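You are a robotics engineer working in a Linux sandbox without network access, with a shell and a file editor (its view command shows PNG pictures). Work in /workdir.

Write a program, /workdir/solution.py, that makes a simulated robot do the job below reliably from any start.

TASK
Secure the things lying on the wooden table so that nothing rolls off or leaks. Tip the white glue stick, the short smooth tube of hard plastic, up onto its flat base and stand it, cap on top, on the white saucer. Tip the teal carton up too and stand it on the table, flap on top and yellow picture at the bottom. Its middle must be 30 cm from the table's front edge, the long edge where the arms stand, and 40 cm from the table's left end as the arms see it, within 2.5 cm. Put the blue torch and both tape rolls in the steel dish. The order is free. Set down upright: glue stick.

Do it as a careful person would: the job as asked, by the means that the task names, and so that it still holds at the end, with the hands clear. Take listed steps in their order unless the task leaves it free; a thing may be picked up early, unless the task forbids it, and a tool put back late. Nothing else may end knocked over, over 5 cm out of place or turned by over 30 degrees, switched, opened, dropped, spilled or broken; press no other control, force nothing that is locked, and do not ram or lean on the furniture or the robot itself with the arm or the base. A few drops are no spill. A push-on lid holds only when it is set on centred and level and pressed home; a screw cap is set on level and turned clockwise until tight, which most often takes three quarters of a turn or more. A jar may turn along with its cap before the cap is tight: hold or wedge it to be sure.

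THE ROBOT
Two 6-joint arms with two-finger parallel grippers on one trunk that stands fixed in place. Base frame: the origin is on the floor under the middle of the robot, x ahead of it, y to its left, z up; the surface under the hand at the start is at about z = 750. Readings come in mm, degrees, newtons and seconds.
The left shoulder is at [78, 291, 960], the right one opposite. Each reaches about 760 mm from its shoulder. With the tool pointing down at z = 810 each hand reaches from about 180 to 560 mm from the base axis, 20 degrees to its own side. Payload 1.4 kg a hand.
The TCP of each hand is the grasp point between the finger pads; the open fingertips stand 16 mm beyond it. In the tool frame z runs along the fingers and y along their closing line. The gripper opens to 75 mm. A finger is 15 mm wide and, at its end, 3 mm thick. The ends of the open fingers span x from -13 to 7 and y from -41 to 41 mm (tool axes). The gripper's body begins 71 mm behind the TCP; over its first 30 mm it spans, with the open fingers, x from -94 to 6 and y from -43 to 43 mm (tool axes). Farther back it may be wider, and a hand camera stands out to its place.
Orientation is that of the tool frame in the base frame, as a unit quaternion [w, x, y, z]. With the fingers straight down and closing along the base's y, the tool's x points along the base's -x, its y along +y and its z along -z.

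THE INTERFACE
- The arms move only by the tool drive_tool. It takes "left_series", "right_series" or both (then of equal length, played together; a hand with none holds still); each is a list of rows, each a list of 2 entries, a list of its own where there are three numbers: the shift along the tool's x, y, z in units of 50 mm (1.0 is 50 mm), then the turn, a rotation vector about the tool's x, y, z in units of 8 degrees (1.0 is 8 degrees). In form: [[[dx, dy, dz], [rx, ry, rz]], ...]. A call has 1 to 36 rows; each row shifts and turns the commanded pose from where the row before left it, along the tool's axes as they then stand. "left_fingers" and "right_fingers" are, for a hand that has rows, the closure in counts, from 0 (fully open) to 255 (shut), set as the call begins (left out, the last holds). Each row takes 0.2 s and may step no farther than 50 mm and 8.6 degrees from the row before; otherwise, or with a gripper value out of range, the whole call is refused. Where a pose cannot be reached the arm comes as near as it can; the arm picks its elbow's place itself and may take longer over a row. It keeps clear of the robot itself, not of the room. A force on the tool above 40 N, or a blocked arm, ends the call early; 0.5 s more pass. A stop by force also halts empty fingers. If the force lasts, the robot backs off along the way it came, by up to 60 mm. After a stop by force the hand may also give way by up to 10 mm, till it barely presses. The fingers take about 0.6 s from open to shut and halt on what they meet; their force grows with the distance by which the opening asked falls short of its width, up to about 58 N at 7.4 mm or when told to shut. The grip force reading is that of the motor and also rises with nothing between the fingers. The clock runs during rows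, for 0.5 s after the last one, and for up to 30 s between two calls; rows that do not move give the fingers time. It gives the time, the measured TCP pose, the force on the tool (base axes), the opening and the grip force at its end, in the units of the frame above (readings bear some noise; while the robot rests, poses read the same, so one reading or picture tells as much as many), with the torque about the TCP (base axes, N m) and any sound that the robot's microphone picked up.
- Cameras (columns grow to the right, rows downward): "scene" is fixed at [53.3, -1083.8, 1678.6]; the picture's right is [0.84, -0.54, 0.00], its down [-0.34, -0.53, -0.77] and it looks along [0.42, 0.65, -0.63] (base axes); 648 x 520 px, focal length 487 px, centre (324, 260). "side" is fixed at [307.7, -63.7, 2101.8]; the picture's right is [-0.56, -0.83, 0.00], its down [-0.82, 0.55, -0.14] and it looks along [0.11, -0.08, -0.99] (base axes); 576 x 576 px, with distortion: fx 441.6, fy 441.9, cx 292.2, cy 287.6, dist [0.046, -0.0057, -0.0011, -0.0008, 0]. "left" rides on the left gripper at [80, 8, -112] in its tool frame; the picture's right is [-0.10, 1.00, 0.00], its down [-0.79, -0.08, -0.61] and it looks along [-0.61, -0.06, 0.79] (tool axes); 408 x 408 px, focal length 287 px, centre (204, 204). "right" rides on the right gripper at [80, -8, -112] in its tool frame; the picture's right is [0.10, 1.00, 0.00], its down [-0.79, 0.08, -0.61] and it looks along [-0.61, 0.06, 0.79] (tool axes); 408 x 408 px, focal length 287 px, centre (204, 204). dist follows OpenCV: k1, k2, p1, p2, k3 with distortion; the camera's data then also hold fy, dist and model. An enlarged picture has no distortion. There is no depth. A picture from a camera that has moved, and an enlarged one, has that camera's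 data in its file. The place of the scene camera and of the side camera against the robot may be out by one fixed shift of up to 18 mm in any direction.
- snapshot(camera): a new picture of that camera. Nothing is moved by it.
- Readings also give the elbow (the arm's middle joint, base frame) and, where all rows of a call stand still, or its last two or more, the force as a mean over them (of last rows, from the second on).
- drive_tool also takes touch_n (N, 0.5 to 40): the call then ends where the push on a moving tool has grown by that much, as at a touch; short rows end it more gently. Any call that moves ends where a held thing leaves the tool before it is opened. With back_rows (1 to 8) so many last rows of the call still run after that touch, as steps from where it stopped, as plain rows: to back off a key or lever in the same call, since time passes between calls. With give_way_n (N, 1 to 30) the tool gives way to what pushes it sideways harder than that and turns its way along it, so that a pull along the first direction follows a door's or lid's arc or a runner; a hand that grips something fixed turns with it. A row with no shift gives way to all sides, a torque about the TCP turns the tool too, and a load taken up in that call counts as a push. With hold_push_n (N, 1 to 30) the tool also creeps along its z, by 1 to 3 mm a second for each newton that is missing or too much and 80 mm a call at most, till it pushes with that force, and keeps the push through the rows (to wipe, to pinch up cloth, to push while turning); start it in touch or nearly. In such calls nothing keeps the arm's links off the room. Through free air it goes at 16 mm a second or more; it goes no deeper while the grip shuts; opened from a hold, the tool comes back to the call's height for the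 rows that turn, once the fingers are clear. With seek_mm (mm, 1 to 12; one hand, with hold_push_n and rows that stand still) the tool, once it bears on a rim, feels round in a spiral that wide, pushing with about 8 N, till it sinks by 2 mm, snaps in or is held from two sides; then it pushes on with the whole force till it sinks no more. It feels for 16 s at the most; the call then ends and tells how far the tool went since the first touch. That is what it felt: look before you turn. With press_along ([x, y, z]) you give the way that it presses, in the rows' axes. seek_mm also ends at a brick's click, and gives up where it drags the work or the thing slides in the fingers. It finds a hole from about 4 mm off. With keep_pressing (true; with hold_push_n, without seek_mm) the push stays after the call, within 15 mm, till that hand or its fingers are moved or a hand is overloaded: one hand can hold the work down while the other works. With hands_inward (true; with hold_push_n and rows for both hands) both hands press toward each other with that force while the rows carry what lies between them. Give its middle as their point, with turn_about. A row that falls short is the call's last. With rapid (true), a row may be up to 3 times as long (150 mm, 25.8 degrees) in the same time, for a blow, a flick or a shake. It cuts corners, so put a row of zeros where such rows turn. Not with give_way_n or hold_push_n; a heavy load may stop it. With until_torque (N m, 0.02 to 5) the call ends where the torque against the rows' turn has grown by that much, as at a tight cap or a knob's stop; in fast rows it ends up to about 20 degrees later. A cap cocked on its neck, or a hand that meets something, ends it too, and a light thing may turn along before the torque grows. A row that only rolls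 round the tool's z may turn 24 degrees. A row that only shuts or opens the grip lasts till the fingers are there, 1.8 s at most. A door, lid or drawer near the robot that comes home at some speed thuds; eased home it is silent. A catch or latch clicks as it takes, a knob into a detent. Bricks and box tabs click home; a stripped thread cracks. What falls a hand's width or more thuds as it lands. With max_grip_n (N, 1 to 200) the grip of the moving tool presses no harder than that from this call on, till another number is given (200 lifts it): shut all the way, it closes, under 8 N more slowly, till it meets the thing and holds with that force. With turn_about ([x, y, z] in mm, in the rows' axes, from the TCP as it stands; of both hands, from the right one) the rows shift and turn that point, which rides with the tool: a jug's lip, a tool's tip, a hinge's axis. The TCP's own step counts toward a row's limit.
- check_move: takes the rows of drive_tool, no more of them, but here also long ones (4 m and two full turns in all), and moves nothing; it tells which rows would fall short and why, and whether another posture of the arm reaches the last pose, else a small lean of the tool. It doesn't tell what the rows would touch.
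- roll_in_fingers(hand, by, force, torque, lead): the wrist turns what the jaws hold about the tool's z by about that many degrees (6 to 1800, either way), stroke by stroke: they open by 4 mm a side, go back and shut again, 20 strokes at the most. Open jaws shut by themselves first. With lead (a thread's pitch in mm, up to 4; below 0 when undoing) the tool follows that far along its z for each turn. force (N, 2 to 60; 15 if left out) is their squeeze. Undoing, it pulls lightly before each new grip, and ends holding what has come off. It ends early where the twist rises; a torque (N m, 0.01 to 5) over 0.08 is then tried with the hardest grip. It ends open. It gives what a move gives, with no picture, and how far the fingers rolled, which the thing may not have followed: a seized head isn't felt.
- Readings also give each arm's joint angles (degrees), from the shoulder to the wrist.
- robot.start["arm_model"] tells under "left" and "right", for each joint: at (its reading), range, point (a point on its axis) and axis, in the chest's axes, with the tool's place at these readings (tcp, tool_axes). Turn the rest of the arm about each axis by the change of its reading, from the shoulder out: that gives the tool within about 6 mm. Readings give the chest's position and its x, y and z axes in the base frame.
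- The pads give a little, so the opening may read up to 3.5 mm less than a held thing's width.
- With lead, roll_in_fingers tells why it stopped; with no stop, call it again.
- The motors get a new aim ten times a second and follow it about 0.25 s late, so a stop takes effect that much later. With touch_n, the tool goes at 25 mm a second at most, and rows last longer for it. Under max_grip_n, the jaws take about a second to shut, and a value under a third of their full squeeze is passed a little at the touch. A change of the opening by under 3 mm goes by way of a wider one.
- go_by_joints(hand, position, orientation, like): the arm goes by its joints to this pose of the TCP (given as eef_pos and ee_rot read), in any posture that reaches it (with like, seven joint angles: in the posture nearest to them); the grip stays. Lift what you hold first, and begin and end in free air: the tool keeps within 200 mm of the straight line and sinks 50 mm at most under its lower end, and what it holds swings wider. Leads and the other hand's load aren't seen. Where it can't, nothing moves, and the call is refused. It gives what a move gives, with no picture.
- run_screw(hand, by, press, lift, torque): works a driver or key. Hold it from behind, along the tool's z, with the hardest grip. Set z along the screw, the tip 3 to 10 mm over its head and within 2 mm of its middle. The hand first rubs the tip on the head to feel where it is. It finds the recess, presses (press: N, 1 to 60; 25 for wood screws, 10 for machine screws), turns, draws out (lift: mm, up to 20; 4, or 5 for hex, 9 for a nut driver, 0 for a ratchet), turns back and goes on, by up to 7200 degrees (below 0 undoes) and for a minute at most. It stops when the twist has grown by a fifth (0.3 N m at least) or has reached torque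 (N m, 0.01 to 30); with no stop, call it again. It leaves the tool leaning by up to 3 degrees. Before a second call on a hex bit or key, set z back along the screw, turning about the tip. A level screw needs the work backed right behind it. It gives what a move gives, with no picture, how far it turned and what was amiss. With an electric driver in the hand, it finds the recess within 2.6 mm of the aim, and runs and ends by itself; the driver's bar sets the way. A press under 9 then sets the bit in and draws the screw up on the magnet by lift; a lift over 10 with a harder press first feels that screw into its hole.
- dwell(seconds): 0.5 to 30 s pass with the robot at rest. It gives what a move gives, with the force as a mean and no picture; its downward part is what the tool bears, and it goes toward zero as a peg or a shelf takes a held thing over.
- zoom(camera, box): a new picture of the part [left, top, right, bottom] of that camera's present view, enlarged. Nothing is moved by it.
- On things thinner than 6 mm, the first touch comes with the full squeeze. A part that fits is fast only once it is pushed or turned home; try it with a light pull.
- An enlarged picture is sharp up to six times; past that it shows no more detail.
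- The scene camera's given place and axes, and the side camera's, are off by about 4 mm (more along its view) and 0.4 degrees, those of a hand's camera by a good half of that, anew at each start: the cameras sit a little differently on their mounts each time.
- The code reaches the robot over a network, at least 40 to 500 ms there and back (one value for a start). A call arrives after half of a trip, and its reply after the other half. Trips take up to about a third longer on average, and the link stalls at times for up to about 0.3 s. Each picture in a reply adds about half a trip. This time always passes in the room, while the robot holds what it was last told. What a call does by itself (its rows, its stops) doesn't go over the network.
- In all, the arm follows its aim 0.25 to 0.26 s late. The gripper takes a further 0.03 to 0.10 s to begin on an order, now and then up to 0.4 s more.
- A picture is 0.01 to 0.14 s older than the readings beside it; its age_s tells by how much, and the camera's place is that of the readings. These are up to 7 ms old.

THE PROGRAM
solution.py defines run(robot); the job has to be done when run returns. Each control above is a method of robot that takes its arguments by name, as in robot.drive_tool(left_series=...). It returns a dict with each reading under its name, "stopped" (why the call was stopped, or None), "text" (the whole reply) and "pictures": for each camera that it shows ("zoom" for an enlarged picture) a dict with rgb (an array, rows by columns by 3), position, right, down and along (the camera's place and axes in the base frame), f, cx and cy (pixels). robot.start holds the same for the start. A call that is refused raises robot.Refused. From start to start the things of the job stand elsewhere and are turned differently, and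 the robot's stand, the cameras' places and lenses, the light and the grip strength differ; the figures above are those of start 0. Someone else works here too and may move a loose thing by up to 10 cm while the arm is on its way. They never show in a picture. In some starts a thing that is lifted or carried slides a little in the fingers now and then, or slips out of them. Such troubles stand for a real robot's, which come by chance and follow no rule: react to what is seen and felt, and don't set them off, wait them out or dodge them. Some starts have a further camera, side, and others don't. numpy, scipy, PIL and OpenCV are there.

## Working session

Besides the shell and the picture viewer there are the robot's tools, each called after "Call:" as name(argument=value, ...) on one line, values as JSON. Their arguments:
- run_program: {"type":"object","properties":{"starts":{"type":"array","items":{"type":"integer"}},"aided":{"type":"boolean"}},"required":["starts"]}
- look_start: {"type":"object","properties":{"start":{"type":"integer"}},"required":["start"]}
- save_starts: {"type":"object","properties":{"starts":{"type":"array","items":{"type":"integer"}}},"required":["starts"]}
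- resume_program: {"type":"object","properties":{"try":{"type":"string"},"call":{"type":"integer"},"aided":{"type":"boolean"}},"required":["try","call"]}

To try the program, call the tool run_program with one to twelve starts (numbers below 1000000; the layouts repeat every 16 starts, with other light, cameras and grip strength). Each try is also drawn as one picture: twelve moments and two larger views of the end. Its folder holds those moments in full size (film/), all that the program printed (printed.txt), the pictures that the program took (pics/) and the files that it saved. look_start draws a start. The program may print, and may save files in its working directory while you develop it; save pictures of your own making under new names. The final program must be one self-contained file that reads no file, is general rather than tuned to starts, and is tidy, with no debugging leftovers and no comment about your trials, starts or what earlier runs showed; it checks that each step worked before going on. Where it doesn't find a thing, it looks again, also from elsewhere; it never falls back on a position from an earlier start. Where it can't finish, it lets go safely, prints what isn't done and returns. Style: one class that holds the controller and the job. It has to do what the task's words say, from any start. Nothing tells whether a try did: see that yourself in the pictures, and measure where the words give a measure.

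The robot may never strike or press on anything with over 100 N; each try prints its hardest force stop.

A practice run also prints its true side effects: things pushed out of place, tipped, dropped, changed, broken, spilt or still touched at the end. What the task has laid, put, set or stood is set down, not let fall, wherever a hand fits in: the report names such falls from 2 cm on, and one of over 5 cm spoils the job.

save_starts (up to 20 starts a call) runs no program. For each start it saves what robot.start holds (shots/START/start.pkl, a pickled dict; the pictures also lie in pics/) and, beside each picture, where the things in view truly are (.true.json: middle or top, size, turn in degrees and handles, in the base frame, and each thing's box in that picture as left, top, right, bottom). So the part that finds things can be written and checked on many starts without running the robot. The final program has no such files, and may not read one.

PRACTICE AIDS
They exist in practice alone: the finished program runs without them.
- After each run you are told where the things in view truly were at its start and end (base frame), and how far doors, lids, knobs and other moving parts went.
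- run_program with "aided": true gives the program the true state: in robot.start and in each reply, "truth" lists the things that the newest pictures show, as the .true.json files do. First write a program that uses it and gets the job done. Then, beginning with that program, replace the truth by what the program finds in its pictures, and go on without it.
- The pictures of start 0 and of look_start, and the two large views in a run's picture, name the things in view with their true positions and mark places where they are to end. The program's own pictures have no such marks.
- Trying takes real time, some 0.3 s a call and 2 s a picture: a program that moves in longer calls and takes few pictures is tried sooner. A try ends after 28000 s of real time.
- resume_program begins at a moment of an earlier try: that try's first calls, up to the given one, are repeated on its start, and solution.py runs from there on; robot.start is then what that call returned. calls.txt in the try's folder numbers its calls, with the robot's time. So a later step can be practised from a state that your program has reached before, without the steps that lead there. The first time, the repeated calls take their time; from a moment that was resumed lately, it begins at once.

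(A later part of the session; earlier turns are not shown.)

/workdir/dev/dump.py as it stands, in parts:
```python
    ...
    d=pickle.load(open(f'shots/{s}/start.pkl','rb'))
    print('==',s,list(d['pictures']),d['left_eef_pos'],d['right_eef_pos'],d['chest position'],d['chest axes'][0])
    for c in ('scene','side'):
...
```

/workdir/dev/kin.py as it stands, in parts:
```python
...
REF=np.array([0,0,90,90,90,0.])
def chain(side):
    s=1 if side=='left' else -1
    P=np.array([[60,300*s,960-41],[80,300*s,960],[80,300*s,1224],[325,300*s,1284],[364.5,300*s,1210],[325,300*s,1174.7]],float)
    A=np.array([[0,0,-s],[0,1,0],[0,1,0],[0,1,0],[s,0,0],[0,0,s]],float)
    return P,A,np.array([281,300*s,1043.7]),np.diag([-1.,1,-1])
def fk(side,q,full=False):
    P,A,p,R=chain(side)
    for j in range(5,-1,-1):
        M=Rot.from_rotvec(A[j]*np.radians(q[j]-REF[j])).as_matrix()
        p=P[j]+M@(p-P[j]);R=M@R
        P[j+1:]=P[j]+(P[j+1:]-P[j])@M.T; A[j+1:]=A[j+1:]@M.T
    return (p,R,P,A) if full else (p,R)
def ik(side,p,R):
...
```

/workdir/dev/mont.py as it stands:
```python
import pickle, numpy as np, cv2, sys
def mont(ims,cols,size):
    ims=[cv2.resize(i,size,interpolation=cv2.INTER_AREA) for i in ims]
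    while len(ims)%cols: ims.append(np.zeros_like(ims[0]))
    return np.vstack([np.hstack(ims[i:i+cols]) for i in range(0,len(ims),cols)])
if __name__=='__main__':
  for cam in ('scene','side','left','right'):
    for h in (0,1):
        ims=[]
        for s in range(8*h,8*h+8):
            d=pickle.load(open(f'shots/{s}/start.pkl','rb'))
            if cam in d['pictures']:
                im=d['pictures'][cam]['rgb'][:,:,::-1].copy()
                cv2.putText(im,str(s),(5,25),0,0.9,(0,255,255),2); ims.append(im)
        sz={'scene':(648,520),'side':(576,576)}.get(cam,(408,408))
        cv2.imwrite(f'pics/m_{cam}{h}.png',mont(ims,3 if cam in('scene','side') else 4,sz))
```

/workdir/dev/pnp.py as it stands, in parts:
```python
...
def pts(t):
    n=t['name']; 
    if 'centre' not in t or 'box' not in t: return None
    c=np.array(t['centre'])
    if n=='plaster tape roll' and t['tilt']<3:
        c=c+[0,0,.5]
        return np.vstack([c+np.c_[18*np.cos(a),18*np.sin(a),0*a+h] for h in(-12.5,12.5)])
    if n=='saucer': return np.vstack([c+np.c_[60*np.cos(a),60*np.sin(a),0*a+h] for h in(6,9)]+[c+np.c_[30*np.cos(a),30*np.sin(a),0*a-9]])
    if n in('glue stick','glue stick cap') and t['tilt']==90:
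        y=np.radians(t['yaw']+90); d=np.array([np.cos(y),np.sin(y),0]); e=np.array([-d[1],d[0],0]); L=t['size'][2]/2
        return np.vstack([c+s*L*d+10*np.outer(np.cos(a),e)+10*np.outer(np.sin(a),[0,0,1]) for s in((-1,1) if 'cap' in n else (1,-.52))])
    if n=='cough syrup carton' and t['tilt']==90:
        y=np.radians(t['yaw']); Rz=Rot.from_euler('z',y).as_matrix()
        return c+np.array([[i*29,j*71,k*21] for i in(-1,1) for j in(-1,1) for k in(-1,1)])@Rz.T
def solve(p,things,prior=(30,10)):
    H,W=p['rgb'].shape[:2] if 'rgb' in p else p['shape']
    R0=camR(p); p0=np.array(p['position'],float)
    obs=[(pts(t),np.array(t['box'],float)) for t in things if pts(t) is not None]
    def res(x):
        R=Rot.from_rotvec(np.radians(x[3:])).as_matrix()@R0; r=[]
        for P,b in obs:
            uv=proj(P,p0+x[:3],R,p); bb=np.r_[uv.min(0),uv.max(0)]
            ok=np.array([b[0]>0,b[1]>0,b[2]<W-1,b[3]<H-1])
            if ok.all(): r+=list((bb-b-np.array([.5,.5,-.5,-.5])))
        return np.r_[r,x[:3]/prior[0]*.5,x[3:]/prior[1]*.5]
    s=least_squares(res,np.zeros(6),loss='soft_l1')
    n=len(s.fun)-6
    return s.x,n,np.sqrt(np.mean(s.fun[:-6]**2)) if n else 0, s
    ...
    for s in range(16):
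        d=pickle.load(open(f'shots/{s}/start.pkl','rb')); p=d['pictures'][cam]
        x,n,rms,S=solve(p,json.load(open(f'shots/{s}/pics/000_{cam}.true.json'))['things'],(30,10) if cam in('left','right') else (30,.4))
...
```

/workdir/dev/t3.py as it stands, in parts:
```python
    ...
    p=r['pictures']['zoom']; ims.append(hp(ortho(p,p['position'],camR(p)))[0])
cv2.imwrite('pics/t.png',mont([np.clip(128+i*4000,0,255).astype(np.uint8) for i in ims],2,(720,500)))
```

```bash
cd /workdir && cat > dev/t4.py <<'E'
import sys; sys.path.insert(0,'dev')
from kin import *
import pickle
from scipy.optimize import least_squares
np.set_printoptions(precision=2,suppress=True,linewidth=200)
D=pickle.load(open(sys.argv[1]+'/poses.pkl','rb'))
def grav(side,q):
    p,R,P,A=fk(side,q,True)
    W=p-166.3*R[:,2]-44*R[:,0]
    m=[(1,1.4,(P[1]+P[2])/2),(2,1.0,(P[2]+P[3])/2),(3,.45,(P[3]+P[4])/2),(4,.4,W+20*R[:,2]),(5,.7,p+R@[-35,0,-95])]
    return np.array([sum(np.cross(c-P[j],[0,0,-9.81*w])@A[j] for k,w,c in m if k>=j) for j in range(6)])/1000
for side in('left','right'):
    d=[x for x in D if x['side']==side and not x['drive']]
    for x in d: x['g']=grav(side,x['q']); x['dq']=ik(side,x['pt'],x['Rt'])[0]-ik(side,x['p'],x['R'])[0]; x['dR']=np.degrees(Rot.from_matrix(x['R'].T@x['Rt']).as_rotvec()); x['dp']=x['R'].T@(x['pt']-x['p'])
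    d.sort(key=lambda x:x['g'][4])
    for x in d: print(side[0],x['q'].round().astype(int),'g',x['g'][1:],'dq',x['dq'].round(1),'rot',x['dR'].round(1),'dp',x['dp'].round(0))
E
python3 dev/t4.py runs/003_start5
```

```text
l [ 28  16 127  18 136 -98] g [ 6.81  4.45  0.52 -0.42  0.01] dq [-0.4 -2.9  2.6 -2.2 -2.6  2.2] rot [-1.8 -2.2 -4.2] dp [-0. -6. -3.]
l [ 52  22  96  78 132 -46] g [ 7.7   4.56 -0.34 -0.4   0.01] dq [ 0.7 -2.2  2.3 -2.1 -3.   3.5] rot [ 0.6 -3.3 -4.3] dp [ -7. -12.  -1.]
l [  53   15  120   26  127 -102] g [ 7.09  4.86  0.54 -0.37  0.01] dq [ 0.4 -2.2  1.7 -1.3 -2.2  3.1] rot [-2.  -2.  -3.8] dp [-4. -2. -5.]
l [ 26  23  88  57 125 -96] g [ 8.69  5.4   0.38 -0.37  0.01] dq [-0.4 -2.9  3.  -2.7 -2.6  1.9] rot [-2.1 -2.3 -3.7] dp [-1. -5. -2.]
l [  21   27  100   50  119 -102] g [ 8.62  4.82  0.17 -0.33 -0.  ] dq [-0.7 -2.9  3.3 -3.3 -2.7  1.5] rot [-2.7 -2.2 -3.5] dp [-2. -4. -0.]
l [ 22  39  60  74 102 -46] g [10.61  5.28  0.23 -0.16  0.01] dq [-0.8 -4.2  6.3 -4.9 -2.4  1.8] rot [-0.2 -3.5 -3.1] dp [ 2. -4. -0.]
l [ 43  22  85  62 107  13] g [ 8.55  5.39  0.32 -0.15  0.01] dq [ 0.2 -3.   3.9 -3.3 -2.2  2.7] rot [ 2.7 -1.7 -3.2] dp [ 4. -8. -3.]
l [ 14   4 112  58  97 -91] g [ 5.86  5.2   0.24 -0.13  0.01] dq [-1.1 -3.3  2.7 -2.4 -2.4  1.3] rot [-2.9 -2.3 -2.7] dp [-1. -4. -3.]
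l [ 32  15  89  67  93 -52] g [ 7.5   5.37  0.3  -0.08  0.01] dq [-0.1 -3.   3.1 -2.8 -2.2  2.3] rot [-0.7 -3.4 -2.5] dp [-4. -6. -3.]
l [ 48  34  71  72  91 -18] g [ 9.89  5.16  0.09 -0.03  0.  ] dq [ 0.2 -3.3  4.8 -4.3 -2.2  2.6] rot [ 1.3 -3.3 -2.4] dp [ -1. -10.   0.]
l [ 27   5 115  51  97 105] g [ 5.9   5.21  0.34 -0.01 -0.01] dq [ 0.3 -3.1  2.6 -2.2 -2.1  2.8] rot [ 1.9  2.9 -2.8] dp [ 7.  1. -8.]
l [14 34 79 70 90 -6] g [ 9.69  4.94 -0.06 -0.01 -0.  ] dq [-0.9 -3.7  5.1 -4.3 -2.2  1.7] rot [ 1.9 -3.1 -2.5] dp [ 3. -3. -0.]
l [ 33  36  60  67  87 -13] g [10.49  5.49  0.45  0.01  0.  ] dq [-0.3 -4.1  6.3 -4.9 -2.   2. ] rot [ 1.4 -3.  -2.2] dp [ 2. -6. -3.]
l [ 34  15 104  53  93  70] g [ 7.33  5.2   0.29  0.03 -0.01] dq [ 0.3 -3.   3.  -2.6 -1.9  2.9] rot [ 3.1  1.  -2.7] dp [ 7. -3. -6.]
l [ 10  14 100  52  86  -5] g [ 7.38  5.42  0.42  0.04 -0.  ] dq [-1.  -3.6  3.8 -3.1 -2.2  1.5] rot [ 1.7 -3.1 -2.2] dp [ 3. -2. -5.]
l [ 25  10 104  53  91  66] g [ 6.79  5.4   0.41  0.05 -0.01] dq [ 0.3 -3.2  3.  -2.5 -1.8  2.7] rot [ 3.2  0.7 -2.3] dp [ 7. -3. -7.]
l [26 24 84 78 88 74] g [ 8.42  4.97 -0.09  0.08  0.01] dq [-0.  -3.3  3.9 -3.5 -2.3  2.5] rot [ 3.5  1.4 -2.4] dp [ 7. -2. -3.]
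l [ 10  22  95  49  68 -25] g [ 8.44  5.36  0.41  0.18 -0.01] dq [-1.1 -3.3  4.2 -3.5 -2.3  1.2] rot [ 0.6 -3.5 -1.2] dp [ 2. -3. -5.]
l [ 17  14 102  57  73  61] g [ 7.24  5.16  0.21  0.22 -0.01] dq [-0.1 -3.5  3.4 -3.  -1.9  2.3] rot [ 3.4  0.3 -1.4] dp [ 7. -2. -6.]
l [24 28 90 68 70 42] g [ 8.72  4.81 -0.11  0.23 -0.01] dq [-0.2 -3.6  4.6 -4.2 -2.   2.3] rot [ 3.6 -0.9 -1.3] dp [ 6. -3. -1.]
l [31 29 77 62 69 85] g [ 9.51  5.47  0.4   0.25 -0.02] dq [ 0.3 -3.4  4.4 -4.  -1.7  2.6] rot [ 2.8  1.6 -1.2] dp [ 9.  0. -6.]
l [  4   6 116  58  66  85] g [ 5.78  4.91  0.08  0.29 -0.  ] dq [-0.6 -3.5  2.6 -2.1 -2.   1.7] rot [ 3.1  1.8 -1. ] dp [ 6.  1. -7.]
r [ 50  59  48  73 134 -99] g [12.38  5.16  0.1  -0.44 -0.01] dq [-0.9  3.7 -7.9  6.3  1.8 -0.7] rot [-2.3  1.4 -1.6] dp [13.  1.  2.]
r [ 64  30  95  46 124 -92] g [ 9.23  5.06  0.32 -0.36  0.01] dq [-1.5  0.7 -2.   3.6  1.5 -1.3] rot [-2.8  1.6 -1.4] dp [15.  5.  2.]
r [ 48  48  58  75 117 -89] g [11.34  5.12  0.06 -0.31 -0.  ] dq [-1.2  3.2 -6.8  6.2  1.8 -0.5] rot [-2.8  1.8 -0.7] dp [16.  1. -2.]
r [ 51  25  91  72 113 -64] g [ 8.36  4.83 -0.14 -0.27  0.  ] dq [-1.8  1.5 -3.2  4.   2.2 -1.1] rot [-1.7  2.9 -0.4] dp [19. -5. -3.]
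r [ 41  47  56  69 105   3] g [11.47  5.31  0.24 -0.14  0.02] dq [-0.8  2.3 -5.   5.9  1.5 -0.3] rot [ 1.8  3.3 -0.4] dp [  6. -12.  -4.]
r [  22   21   94   54   92 -108] g [ 8.35  5.39  0.4  -0.07  0.01] dq [-1.   3.5 -5.7  5.9  1.2 -0.2] rot [-4.   0.1  0.6] dp [10.  3. -1.]
r [25 16 92 64 95  1] g [ 7.69  5.3   0.24 -0.05  0.01] dq [-1.2  2.1 -3.5  4.8  1.3 -0.5] rot [1.5 3.5 0.4] dp [  4. -12.  -4.]
r [  9  22  94  48  85 -48] g [8.6  5.41 0.45 0.01 0.01] dq [-0.6  3.2 -5.3  6.1  1.2  0.2] rot [-2.   3.6  1. ] dp [ 6. -4. -3.]
r [ 30  26  75  73  82 -35] g [ 8.95  5.27  0.2   0.04 -0.  ] dq [-1.4  3.  -5.3  6.3  1.6 -0.7] rot [-0.8  4.   1.1] dp [11. -8. -8.]
r [ 30  28  74  71  89 102] g [ 9.35  5.35  0.28  0.07 -0.01] dq [-0.4  2.9 -5.1  5.9  1.7  0.3] rot [ 3.2 -2.5  0.7] dp [-9. -2. -0.]
r [  8   7 110  54  85  17] g [ 6.25  5.2   0.26  0.07 -0.01] dq [-0.3  2.6 -3.5  4.6  1.4  0.3] rot [2.5 3.  0.9] dp [ 1. -6. -3.]
r [33 23 88 68 84 28] g [ 8.38  5.11  0.08  0.09 -0.01] dq [-1.   2.1 -3.8  5.5  1.9 -0.5] rot [3.4 2.3 0.9] dp [ -0. -13.  -6.]
r [ 36  47  55  72  72 -60] g [11.43  5.29  0.21  0.12 -0.  ] dq [-1.2  4.5 -8.7  8.6  2.  -0.6] rot [-2.2  3.7  1.7] dp [15. -2. -8.]
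r [40 29 82 74 81 99] g [ 9.07  5.01 -0.02  0.15  0.01] dq [-0.7  2.3 -4.3  5.6  2.2 -0.1] rot [ 3.1 -2.6  1.1] dp [-11.  -3.  -4.]
r [ 40  26  77  67  78 101] g [ 9.13  5.44  0.37  0.17 -0.01] dq [-0.7  2.3 -4.1  5.9  1.9 -0.2] rot [ 3.4 -2.7  1.3] dp [-11.  -4.  -1.]
r [ -4   1 122  54  67  54] g [ 5.07  4.91  0.13  0.27 -0.02] dq [ 0.2  2.7 -3.6  4.5  1.6  0.9] rot [3.7 0.7 2.1] dp [-2. -1. -3.]
r [31 32 84 62 59 81] g [ 9.56  5.11  0.14  0.35 -0.01] dq [-0.9  2.4 -4.7  6.7  2.  -0.4] rot [ 3.6 -1.5  2.5] dp [-8. -4. -6.]
r [-14  32  91  78  51  76] g [ 8.85  4.35 -0.42  0.37  0.01] dq [ 0.6  3.5 -6.5  6.4  1.5  1.2] rot [ 3.4 -1.   2.8] dp [ 4.  5. -4.]
r [24 50 53 77 52 92] g [11.65  5.15  0.08  0.4   0.  ] dq [-0.6  5.2 -9.7  9.6  2.  -0. ] rot [ 3.7 -2.1  3.5] dp [-9. -1. -2.]
r [  6  18 116  32  50  91] g [ 7.35  4.78  0.41  0.4  -0.01] dq [-0.3  2.4 -4.2  6.2  1.6  0.3] rot [ 3.1 -1.8  3.3] dp [-6.  3.  0.]
r [-1 38 89 62 45 70] g [ 9.68  4.51 -0.15  0.44 -0.01] dq [ 0.3  3.1 -6.4  7.1  1.9  0.6] rot [ 3.4 -0.8  3.2] dp [ 0.  4. -3.]
r [-20  28 103  50  40  72] g [ 8.51  4.57  0.05  0.47 -0.01] dq [ 0.8  2.6 -4.7  5.5  1.5  1.8] rot [ 3.1 -0.7  3.8] dp [1. 5. 3.]
```

```bash
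cd /workdir && cat > dev/t5.py <<'E'
import sys; sys.path.insert(0,'dev')
from kin import *
import pickle
from scipy.optimize import least_squares
np.set_printoptions(precision=2,suppress=True,linewidth=200)
def grav(side,q):
    p,R,P,A=fk(side,q,True)
    W=p-166.3*R[:,2]-44*R[:,0]
    m=[(1,1.4,(P[1]+P[2])/2),(2,1.0,(P[2]+P[3])/2),(3,.45,(P[3]+P[4])/2),(4,.4,W+20*R[:,2]),(5,.7,p+R@[-35,0,-95])]
    return np.array([sum(np.cross(c-P[j],[0,0,-9.81*w])@A[j] for k,w,c in m if k>=j) for j in range(6)])/1000
rv=lambda v:Rot.from_rotvec(np.radians(v)).as_matrix()
for run in sys.argv[1:]:
  D=pickle.load(open(run+'/poses.pkl','rb'))
  for x in D:
    x['q0']=ik(x['side'],x['p'],x['R'])[0]; x['g']=grav(x['side'],x['q0']); x['dir']=np.sign(x['q']-x['qprev'])
    _,_,P,A=fk(x['side'],x['q0'],True); x['Jp']=np.radians(np.cross(A,x['p']-P)).T
  for name,use in(('offs',[0,0,0]),('flex',[1,0,0]),('flex+play',[1,1,0]),('flex+play+dir',[1,1,1])):
    def res(v,rep=False):
        r=[]
        for x in D:
            a=v[7:19] if x['side']=='left' else v[19:31]
            q=x['q0']+a[:6]+use[0]*v[31:37]*x['g']+use[1]*v[37:43]*np.tanh(x['g']/.1)+use[2]*v[43:49]*x['dir']
            p,R=fk(x['side'],q); p=p+R@a[6:9]; R=R@rv(a[9:12])
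            c=np.array([450,0,750]); pc=p+R@[80,0,-112]; pc=c+rv(v[3:6])@(pc-c)*(1+v[6]/100)+v[:3]; R=rv(v[3:6])@R; p=pc-R@[80,0,-112]
            r.append(np.r_[p-x['pt'],np.degrees(Rot.from_matrix(R@x['Rt'].T).as_rotvec())*5])
        if rep: return np.array(r)
        return np.r_[np.ravel(r),v[:3]/5,v[3:6]/.3,v[6]/1,v[7:13]/5,v[13:16]/2,v[16:19]/.25,v[19:25]/5,v[25:28]/2,v[28:31]/.25,v[31:]/3]
    s=least_squares(res,np.zeros(49),loss='soft_l1'); v=s.x; r=res(v,True)
    print(name,'rms',np.sqrt((r**2).mean(0))/[1,1,1,5,5,5],'max',abs(r).max(0)/[1,1,1,5,5,5]); 
    if name!='flex+play': print('  world',v[:7],'\n  L',v[7:19],'\n  R',v[19:31],'\n  flex',v[31:37],'play',v[37:43],'dir',v[43:49])
E
time python3 dev/t5.py runs/003_start5
```

```text
offs rms [0.82 0.83 0.91 0.18 0.19 0.12] max [2.13 2.35 4.48 0.5  0.6  0.25]
  world [ 2.46 18.38 -3.1   0.17 -0.18  2.7   0.49] 
  L [ 1.51 -0.41  0.08 -2.35 -2.63  1.34  1.65  0.89 -1.75 -0.14 -0.17 -0.01] 
  R [-2.24 -0.11 -0.41  4.47  1.76  1.13  1.51 -1.3  -2.74  0.01 -0.13  0.02] 
  flex [0. 0. 0. 0. 0. 0.] play [0. 0. 0. 0. 0. 0.] dir [0. 0. 0. 0. 0. 0.]
flex rms [0.74 0.81 0.66 0.11 0.12 0.11] max [1.87 2.62 3.69 0.28 0.54 0.22]
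  world [ 3.88 19.11 -1.83  0.27 -0.3   2.78  0.65] 
  L [ 1.58 -1.06 -0.31 -2.56 -2.75  1.33  1.39  0.87 -0.5  -0.14 -0.08 -0.01] 
  R [-2.18 -0.86 -0.68  4.25  1.8   1.31  1.38 -1.34 -2.12  0.    0.01  0.02] 
  flex [0.   0.06 0.13 0.64 0.63 2.3 ] play [0. 0. 0. 0. 0. 0.] dir [0. 0. 0. 0. 0. 0.]
flex+play rms [0.71 0.82 0.65 0.1  0.11 0.11] max [1.75 2.67 3.74 0.3  0.5  0.23]
flex+play+dir rms [0.65 0.74 0.64 0.09 0.11 0.09] max [1.73 2.94 3.78 0.3  0.5  0.26]
  world [ 3.73 19.28 -2.31  0.29 -0.27  2.78  0.71] 
  L [ 1.6  -0.68 -0.1  -2.59 -2.76  1.35  1.39  0.85 -0.67 -0.15 -0.07 -0.01] 
  R [-2.17 -0.48 -0.44  4.19  1.83  1.32  1.38 -1.38 -2.62  0.02  0.02  0.02] 
  flex [0.   0.07 0.12 0.43 0.04 0.02] play [-0.   -0.42 -0.19  0.07  0.17  0.17] dir [-0.07 -0.04 -0.04 -0.02 -0.05 -0.  ]
real	3m3.971s
user	2m41.192s
sys	0m0.406s
```

```bash
cd /workdir && cat > dev/t5.py <<'E'
import sys; sys.path.insert(0,'dev')
from kin import *
import pickle
from scipy.optimize import least_squares
np.set_printoptions(precision=2,suppress=True,linewidth=200)
def grav(side,q):
    p,R,P,A=fk(side,q,True)
    W=p-166.3*R[:,2]-44*R[:,0]
    m=[(1,1.4,(P[1]+P[2])/2),(2,1.0,(P[2]+P[3])/2),(3,.45,(P[3]+P[4])/2),(4,.4,W+20*R[:,2]),(5,.7,p+R@[-35,0,-95])]
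    return np.array([sum(np.cross(c-P[j],[0,0,-9.81*w])@A[j] for k,w,c in m if k>=j) for j in range(6)])/1000
rv=lambda v:Rot.from_rotvec(np.radians(v)).as_matrix()
def fkv(side,Q):
    P,A,p,R=chain(side); p=np.tile(p,(len(Q),1))
    for j in range(5,-1,-1):
        M=rv(A[j]*(Q[:,j:j+1]-REF[j])); p=P[j]+np.einsum('nij,nj->ni',M,p-P[j]); R=M@R
    return p,R
for run in sys.argv[1:]:
  D=pickle.load(open(run+'/poses.pkl','rb'))
  for x in D:
    x['q0']=ik(x['side'],x['p'],x['R'])[0]; x['g']=grav(x['side'],x['q0']); x['dir']=np.sign(x['q']-x['qprev'])
  S={s:{k:np.array([x[k] for x in D if x['side']==s]) for k in('q0','g','dir','pt','Rt')} for s in('left','right')}
  for name,use in(('offs',[0,0,0]),('flex',[1,0,0]),('flex+play',[1,1,0]),('flex+play+dir',[1,1,1])):
    def res(v,rep=False):
        r=[]
        for side,x in S.items():
            a,t=(v[7:19],v[49:52]) if side=='left' else (v[19:31],v[52:55])
            q=x['q0']+a[:6]+use[0]*v[31:37]*x['g']+use[1]*v[37:43]*np.tanh(x['g']/.1)+use[2]*v[43:49]*x['dir']
            p,R=fkv(side,q); p=p+t+R@a[6:9]; R=R@rv(a[9:12])
            c=np.array([450,0,750]); pc=p+R@[80,0,-112]; pc=c+(pc-c)@rv(v[3:6]).T*(1+v[6]/100)+v[:3]; R=rv(v[3:6])@R; p=pc-R@[80,0,-112]
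            r.append(np.c_[p-x['pt'],np.degrees(Rot.from_matrix(R@x['Rt'].transpose(0,2,1)).as_rotvec())*5])
        r=np.vstack(r)
        if rep: return r
        return np.r_[np.ravel(r),v[:3]/3,v[3:6]/.3,v[6]/1,v[7:13]/5,v[13:16]/2,v[16:19]/.25,v[19:25]/5,v[25:28]/2,v[28:31]/.25,v[31:49]/1,v[49:]/20]
    s=least_squares(res,np.zeros(55),loss='soft_l1'); v=s.x; r=res(v,True)
    print(name,'rms',np.sqrt((r**2).mean(0))/[1,1,1,5,5,5],'max',abs(r).max(0)/[1,1,1,5,5,5]); 
    if name in('flex','flex+play+dir'): print('  world',v[:7],'\n  L',v[7:19],v[49:52],'\n  R',v[19:31],v[52:],'\n  flex',v[31:37],'play',v[37:43],'dir',v[43:49])
E
time python3 dev/t5.py runs/003_start5
```

```text
offs rms [0.6  0.69 0.69 0.17 0.17 0.12] max [1.35 1.71 4.16 0.43 0.56 0.32]
flex rms [0.46 0.7  0.61 0.09 0.11 0.11] max [1.16 2.04 3.75 0.27 0.63 0.21]
  world [ 0.07  0.03  0.09  0.22 -0.37  0.03  0.04] 
  L [-0.89  0.03 -0.36 -2.84 -2.68  1.58  1.98  0.94  0.22 -0.07 -0.06 -0.01] [-12.27   3.61   3.73] 
  R [ 0.75 -0.21 -0.48  4.09  1.74  1.45  2.45 -1.62 -2.83 -0.06  0.04  0.02] [18.45 -2.1   0.42] 
  flex [0.   0.03 0.04 0.68 0.74 0.5 ] play [ 0. -0.  0. -0.  0. -0.] dir [ 0.  0. -0. -0.  0. -0.]
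flex+play rms [0.43 0.72 0.61 0.09 0.1  0.11] max [1.   2.09 3.79 0.27 0.57 0.24]
flex+play+dir rms [0.34 0.61 0.59 0.07 0.1  0.09] max [0.82 2.28 3.89 0.26 0.59 0.3 ]
  world [ 0.07  0.04  0.08  0.25 -0.37  0.03  0.08] 
  L [-0.86  0.01 -0.27 -2.89 -2.71  1.61  2.01  0.93  0.04 -0.08 -0.06 -0.01] [-12.31   3.86   3.66] 
  R [ 0.76 -0.26 -0.35  4.05  1.75  1.47  2.46 -1.66 -3.43 -0.05  0.04  0.02] [18.51 -1.95  0.04] 
  flex [0.   0.04 0.03 0.42 0.37 0.02] play [-0.   -0.01 -0.03  0.09  0.09  0.17] dir [-0.07 -0.04 -0.    0.01 -0.06 -0.01]
real	0m13.842s
user	0m18.042s
sys	0m0.279s
```

Call:
save_starts(starts=[16,17,18,19,20,21,22,23,24,25,26,27,28,29,30,31,32,33,34,35])

```text
shots/16: start.pkl, pics/000_scene.true.json, pics/000_right.true.json, pics/000_left.true.json, pics/000_side.true.json
shots/17: start.pkl, pics/000_scene.true.json, pics/000_right.true.json, pics/000_left.true.json, pics/000_side.true.json
shots/18: start.pkl, pics/000_scene.true.json, pics/000_right.true.json, pics/000_left.true.json, pics/000_side.true.json
shots/19: start.pkl, pics/000_scene.true.json, pics/000_right.true.json, pics/000_left.true.json, pics/000_side.true.json
shots/20: start.pkl, pics/000_scene.true.json, pics/000_right.true.json, pics/000_left.true.json, pics/000_side.true.json
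shots/21: start.pkl, pics/000_scene.true.json, pics/000_right.true.json, pics/000_left.true.json, pics/000_side.true.json
shots/22: start.pkl, pics/000_scene.true.json, pics/000_right.true.json, pics/000_left.true.json, pics/000_side.true.json
shots/23: start.pkl, pics/000_scene.true.json, pics/000_right.true.json, pics/000_left.true.json, pics/000_side.true.json
shots/24: start.pkl, pics/000_scene.true.json, pics/000_right.true.json, pics/000_left.true.json, pics/000_side.true.json
shots/25: start.pkl, pics/000_scene.true.json, pics/000_right.true.json, pics/000_left.true.json, pics/000_side.true.json
shots/26: start.pkl, pics/000_scene.true.json, pics/000_right.true.json, pics/000_left.true.json, pics/000_side.true.json
shots/27: start.pkl, pics/000_scene.true.json, pics/000_right.true.json, pics/000_left.true.json, pics/000_side.true.json
shots/28: start.pkl, pics/000_scene.true.json, pics/000_right.true.json, pics/000_left.true.json, pics/000_side.true.json
shots/29: start.pkl, pics/000_scene.true.json, pics/000_right.true.json, pics/000_left.true.json, pics/000_side.true.json
shots/30: start.pkl, pics/000_scene.true.json, pics/000_right.true.json, pics/000_left.true.json, pics/000_side.true.json
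shots/31: start.pkl, pics/000_scene.true.json, pics/000_right.true.json, pics/000_left.true.json, pics/000_side.true.json
shots/32: start.pkl, pics/000_scene.true.json, pics/000_right.true.json, pics/000_left.true.json, pics/000_side.true.json
shots/33: start.pkl, pics/000_scene.true.json, pics/000_right.true.json, pics/000_left.true.json, pics/000_side.true.json
shots/34: start.pkl, pics/000_scene.true.json, pics/000_right.true.json, pics/000_left.true.json, pics/000_side.true.json
shots/35: start.pkl, pics/000_scene.true.json, pics/000_right.true.json, pics/000_left.true.json, pics/000_side.true.json
```

Call:
save_starts(starts=[36,37,38,39,40,41,42,43,44,45,46,47,1000,2001,30002,400003,500004,777777,900006,999999])

```text
shots/36: start.pkl, pics/000_scene.true.json, pics/000_right.true.json, pics/000_left.true.json, pics/000_side.true.json
shots/37: start.pkl, pics/000_scene.true.json, pics/000_right.true.json, pics/000_left.true.json, pics/000_side.true.json
shots/38: start.pkl, pics/000_scene.true.json, pics/000_right.true.json, pics/000_left.true.json, pics/000_side.true.json
shots/39: start.pkl, pics/000_scene.true.json, pics/000_right.true.json, pics/000_left.true.json, pics/000_side.true.json
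shots/40: start.pkl, pics/000_scene.true.json, pics/000_right.true.json, pics/000_left.true.json, pics/000_side.true.json
shots/41: start.pkl, pics/000_scene.true.json, pics/000_right.true.json, pics/000_left.true.json, pics/000_side.true.json
shots/42: start.pkl, pics/000_scene.true.json, pics/000_right.true.json, pics/000_left.true.json, pics/000_side.true.json
shots/43: start.pkl, pics/000_scene.true.json, pics/000_right.true.json, pics/000_left.true.json, pics/000_side.true.json
shots/44: start.pkl, pics/000_scene.true.json, pics/000_right.true.json, pics/000_left.true.json, pics/000_side.true.json
shots/45: start.pkl, pics/000_scene.true.json, pics/000_right.true.json, pics/000_left.true.json, pics/000_side.true.json
shots/46: start.pkl, pics/000_scene.true.json, pics/000_right.true.json, pics/000_left.true.json, pics/000_side.true.json
shots/47: start.pkl, pics/000_scene.true.json, pics/000_right.true.json, pics/000_left.true.json, pics/000_side.true.json
shots/1000: start.pkl, pics/000_scene.true.json, pics/000_right.true.json, pics/000_left.true.json, pics/000_side.true.json
shots/2001: start.pkl, pics/000_scene.true.json, pics/000_right.true.json, pics/000_left.true.json, pics/000_side.true.json
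shots/30002: start.pkl, pics/000_scene.true.json, pics/000_right.true.json, pics/000_left.true.json, pics/000_side.true.json
shots/400003: start.pkl, pics/000_scene.true.json, pics/000_right.true.json, pics/000_left.true.json, pics/000_side.true.json
shots/500004: start.pkl, pics/000_scene.true.json, pics/000_right.true.json, pics/000_left.true.json, pics/000_side.true.json
shots/777777: start.pkl, pics/000_scene.true.json, pics/000_right.true.json, pics/000_left.true.json, pics/000_side.true.json
shots/900006: start.pkl, pics/000_scene.true.json, pics/000_right.true.json, pics/000_left.true.json, pics/000_side.true.json
shots/999999: start.pkl, pics/000_scene.true.json, pics/000_right.true.json, pics/000_left.true.json, pics/000_side.true.json
```

```bash
cd /workdir && cat > dev/t6.py <<'E'
import sys; sys.path.insert(0,'dev')
from pnp import *
import os,cv2
from mont import mont
np.set_printoptions(precision=2,suppress=True,linewidth=200)
S=sorted(map(int,os.listdir('shots')))
rows=[];ims=[]
for s in S:
    d=pickle.load(open(f'shots/{s}/start.pkl','rb')); r=[]
    for c in('scene','left','right'):
        im=d['pictures'][c]['rgb'].reshape(-1,3).astype(float)+.01; R,G,B=im.T
        m=(B<.72*G)&(R>.8*G)&(R<1.6*G)&(G>15); w=np.median(im[m],0); r+=[w[1],w[0]/w[1],w[2]/w[1]]
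    p=d['pictures']['left']; w,x,y,z=d['left_ee_rot']; Rt=Rot.from_quat([x,y,z,w]).as_matrix()
    rows.append(r+[p['f'],d['pictures']['right']['f']]+list(Rt.T@(p['position']-d['left_eef_pos']))+list(Rt.T@p['along']*100)+list(Rt.T@p['right']*100))
    if s>=16: ims.append(cv2.putText(p['rgb'][:280,:,::-1].copy(),str(s),(5,25),0,.9,(0,255,255),2))
rows=np.array(rows); print(rows.min(0),rows.mean(0),rows.max(0),sep='\n')
for s in (0,16,32,1000,8,999999,15):
    d=pickle.load(open(f'shots/{s}/start.pkl','rb')); th=json.load(open(f'shots/{s}/pics/000_scene.true.json'))['things']; print(s,d['pictures']['scene']['position'],d['pictures']['scene']['f'],[(t['centre'][:2],t['yaw']) for t in th if t['name'] in('pocket torch','glue stick')])
cv2.imwrite('pics/t.png',mont(ims,8,(204,140)))
E
python3 dev/t6.py
```

```text
[  38.01    0.97    0.5    72.01    0.94    0.53   59.01    0.94    0.55  287.1   287.1    78.77    7.01 -111.76  -61.09   -6.26   78.93  -10.04   99.49   -0.24]
[  67.12    1.04    0.56   81.64    1.04    0.57   80.94    1.04    0.57  287.1   287.1    79.56    7.71 -111.32  -60.91   -5.97   79.09   -9.74   99.52    0.02]
[  84.01    1.17    0.62  101.01    1.13    0.6   100.01    1.11    0.62  287.1   287.1    80.69    8.32 -110.59  -60.67   -5.77   79.28   -9.46   99.55    0.26]
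0 [   53.3 -1083.8  1678.6] 486.9 [([313.0, 118.0], -90.0), ([366.0, 213.0], -145.0)]
16 [  610.9 -1260.   1554.3] 714.3 [([314.0, 118.0], -90.0), ([366.0, 213.0], -145.0)]
32 [  771.3 -1169.8  1632.9] 714.3 [([314.0, 118.0], -90.0), ([366.0, 213.0], -145.0)]
1000 [ 614.7  560.8 1744.8] 583.1 [([314.0, 68.0], -90.0), ([454.0, 213.0], 123.0)]
8 [ -101.1 -1036.7  1668.3] 476.4 [([314.0, 68.0], -90.0), ([454.0, 213.0], 123.0)]
999999 [ 883.4  510.3 1835.7] 556.6 [([314.0, 168.0], -90.0), ([475.0, 353.0], 111.0)]
15 [ 794.2  835.5 1501.9] 608.5 [([314.0, 168.0], -90.0), ([475.0, 353.0], 111.0)]
```

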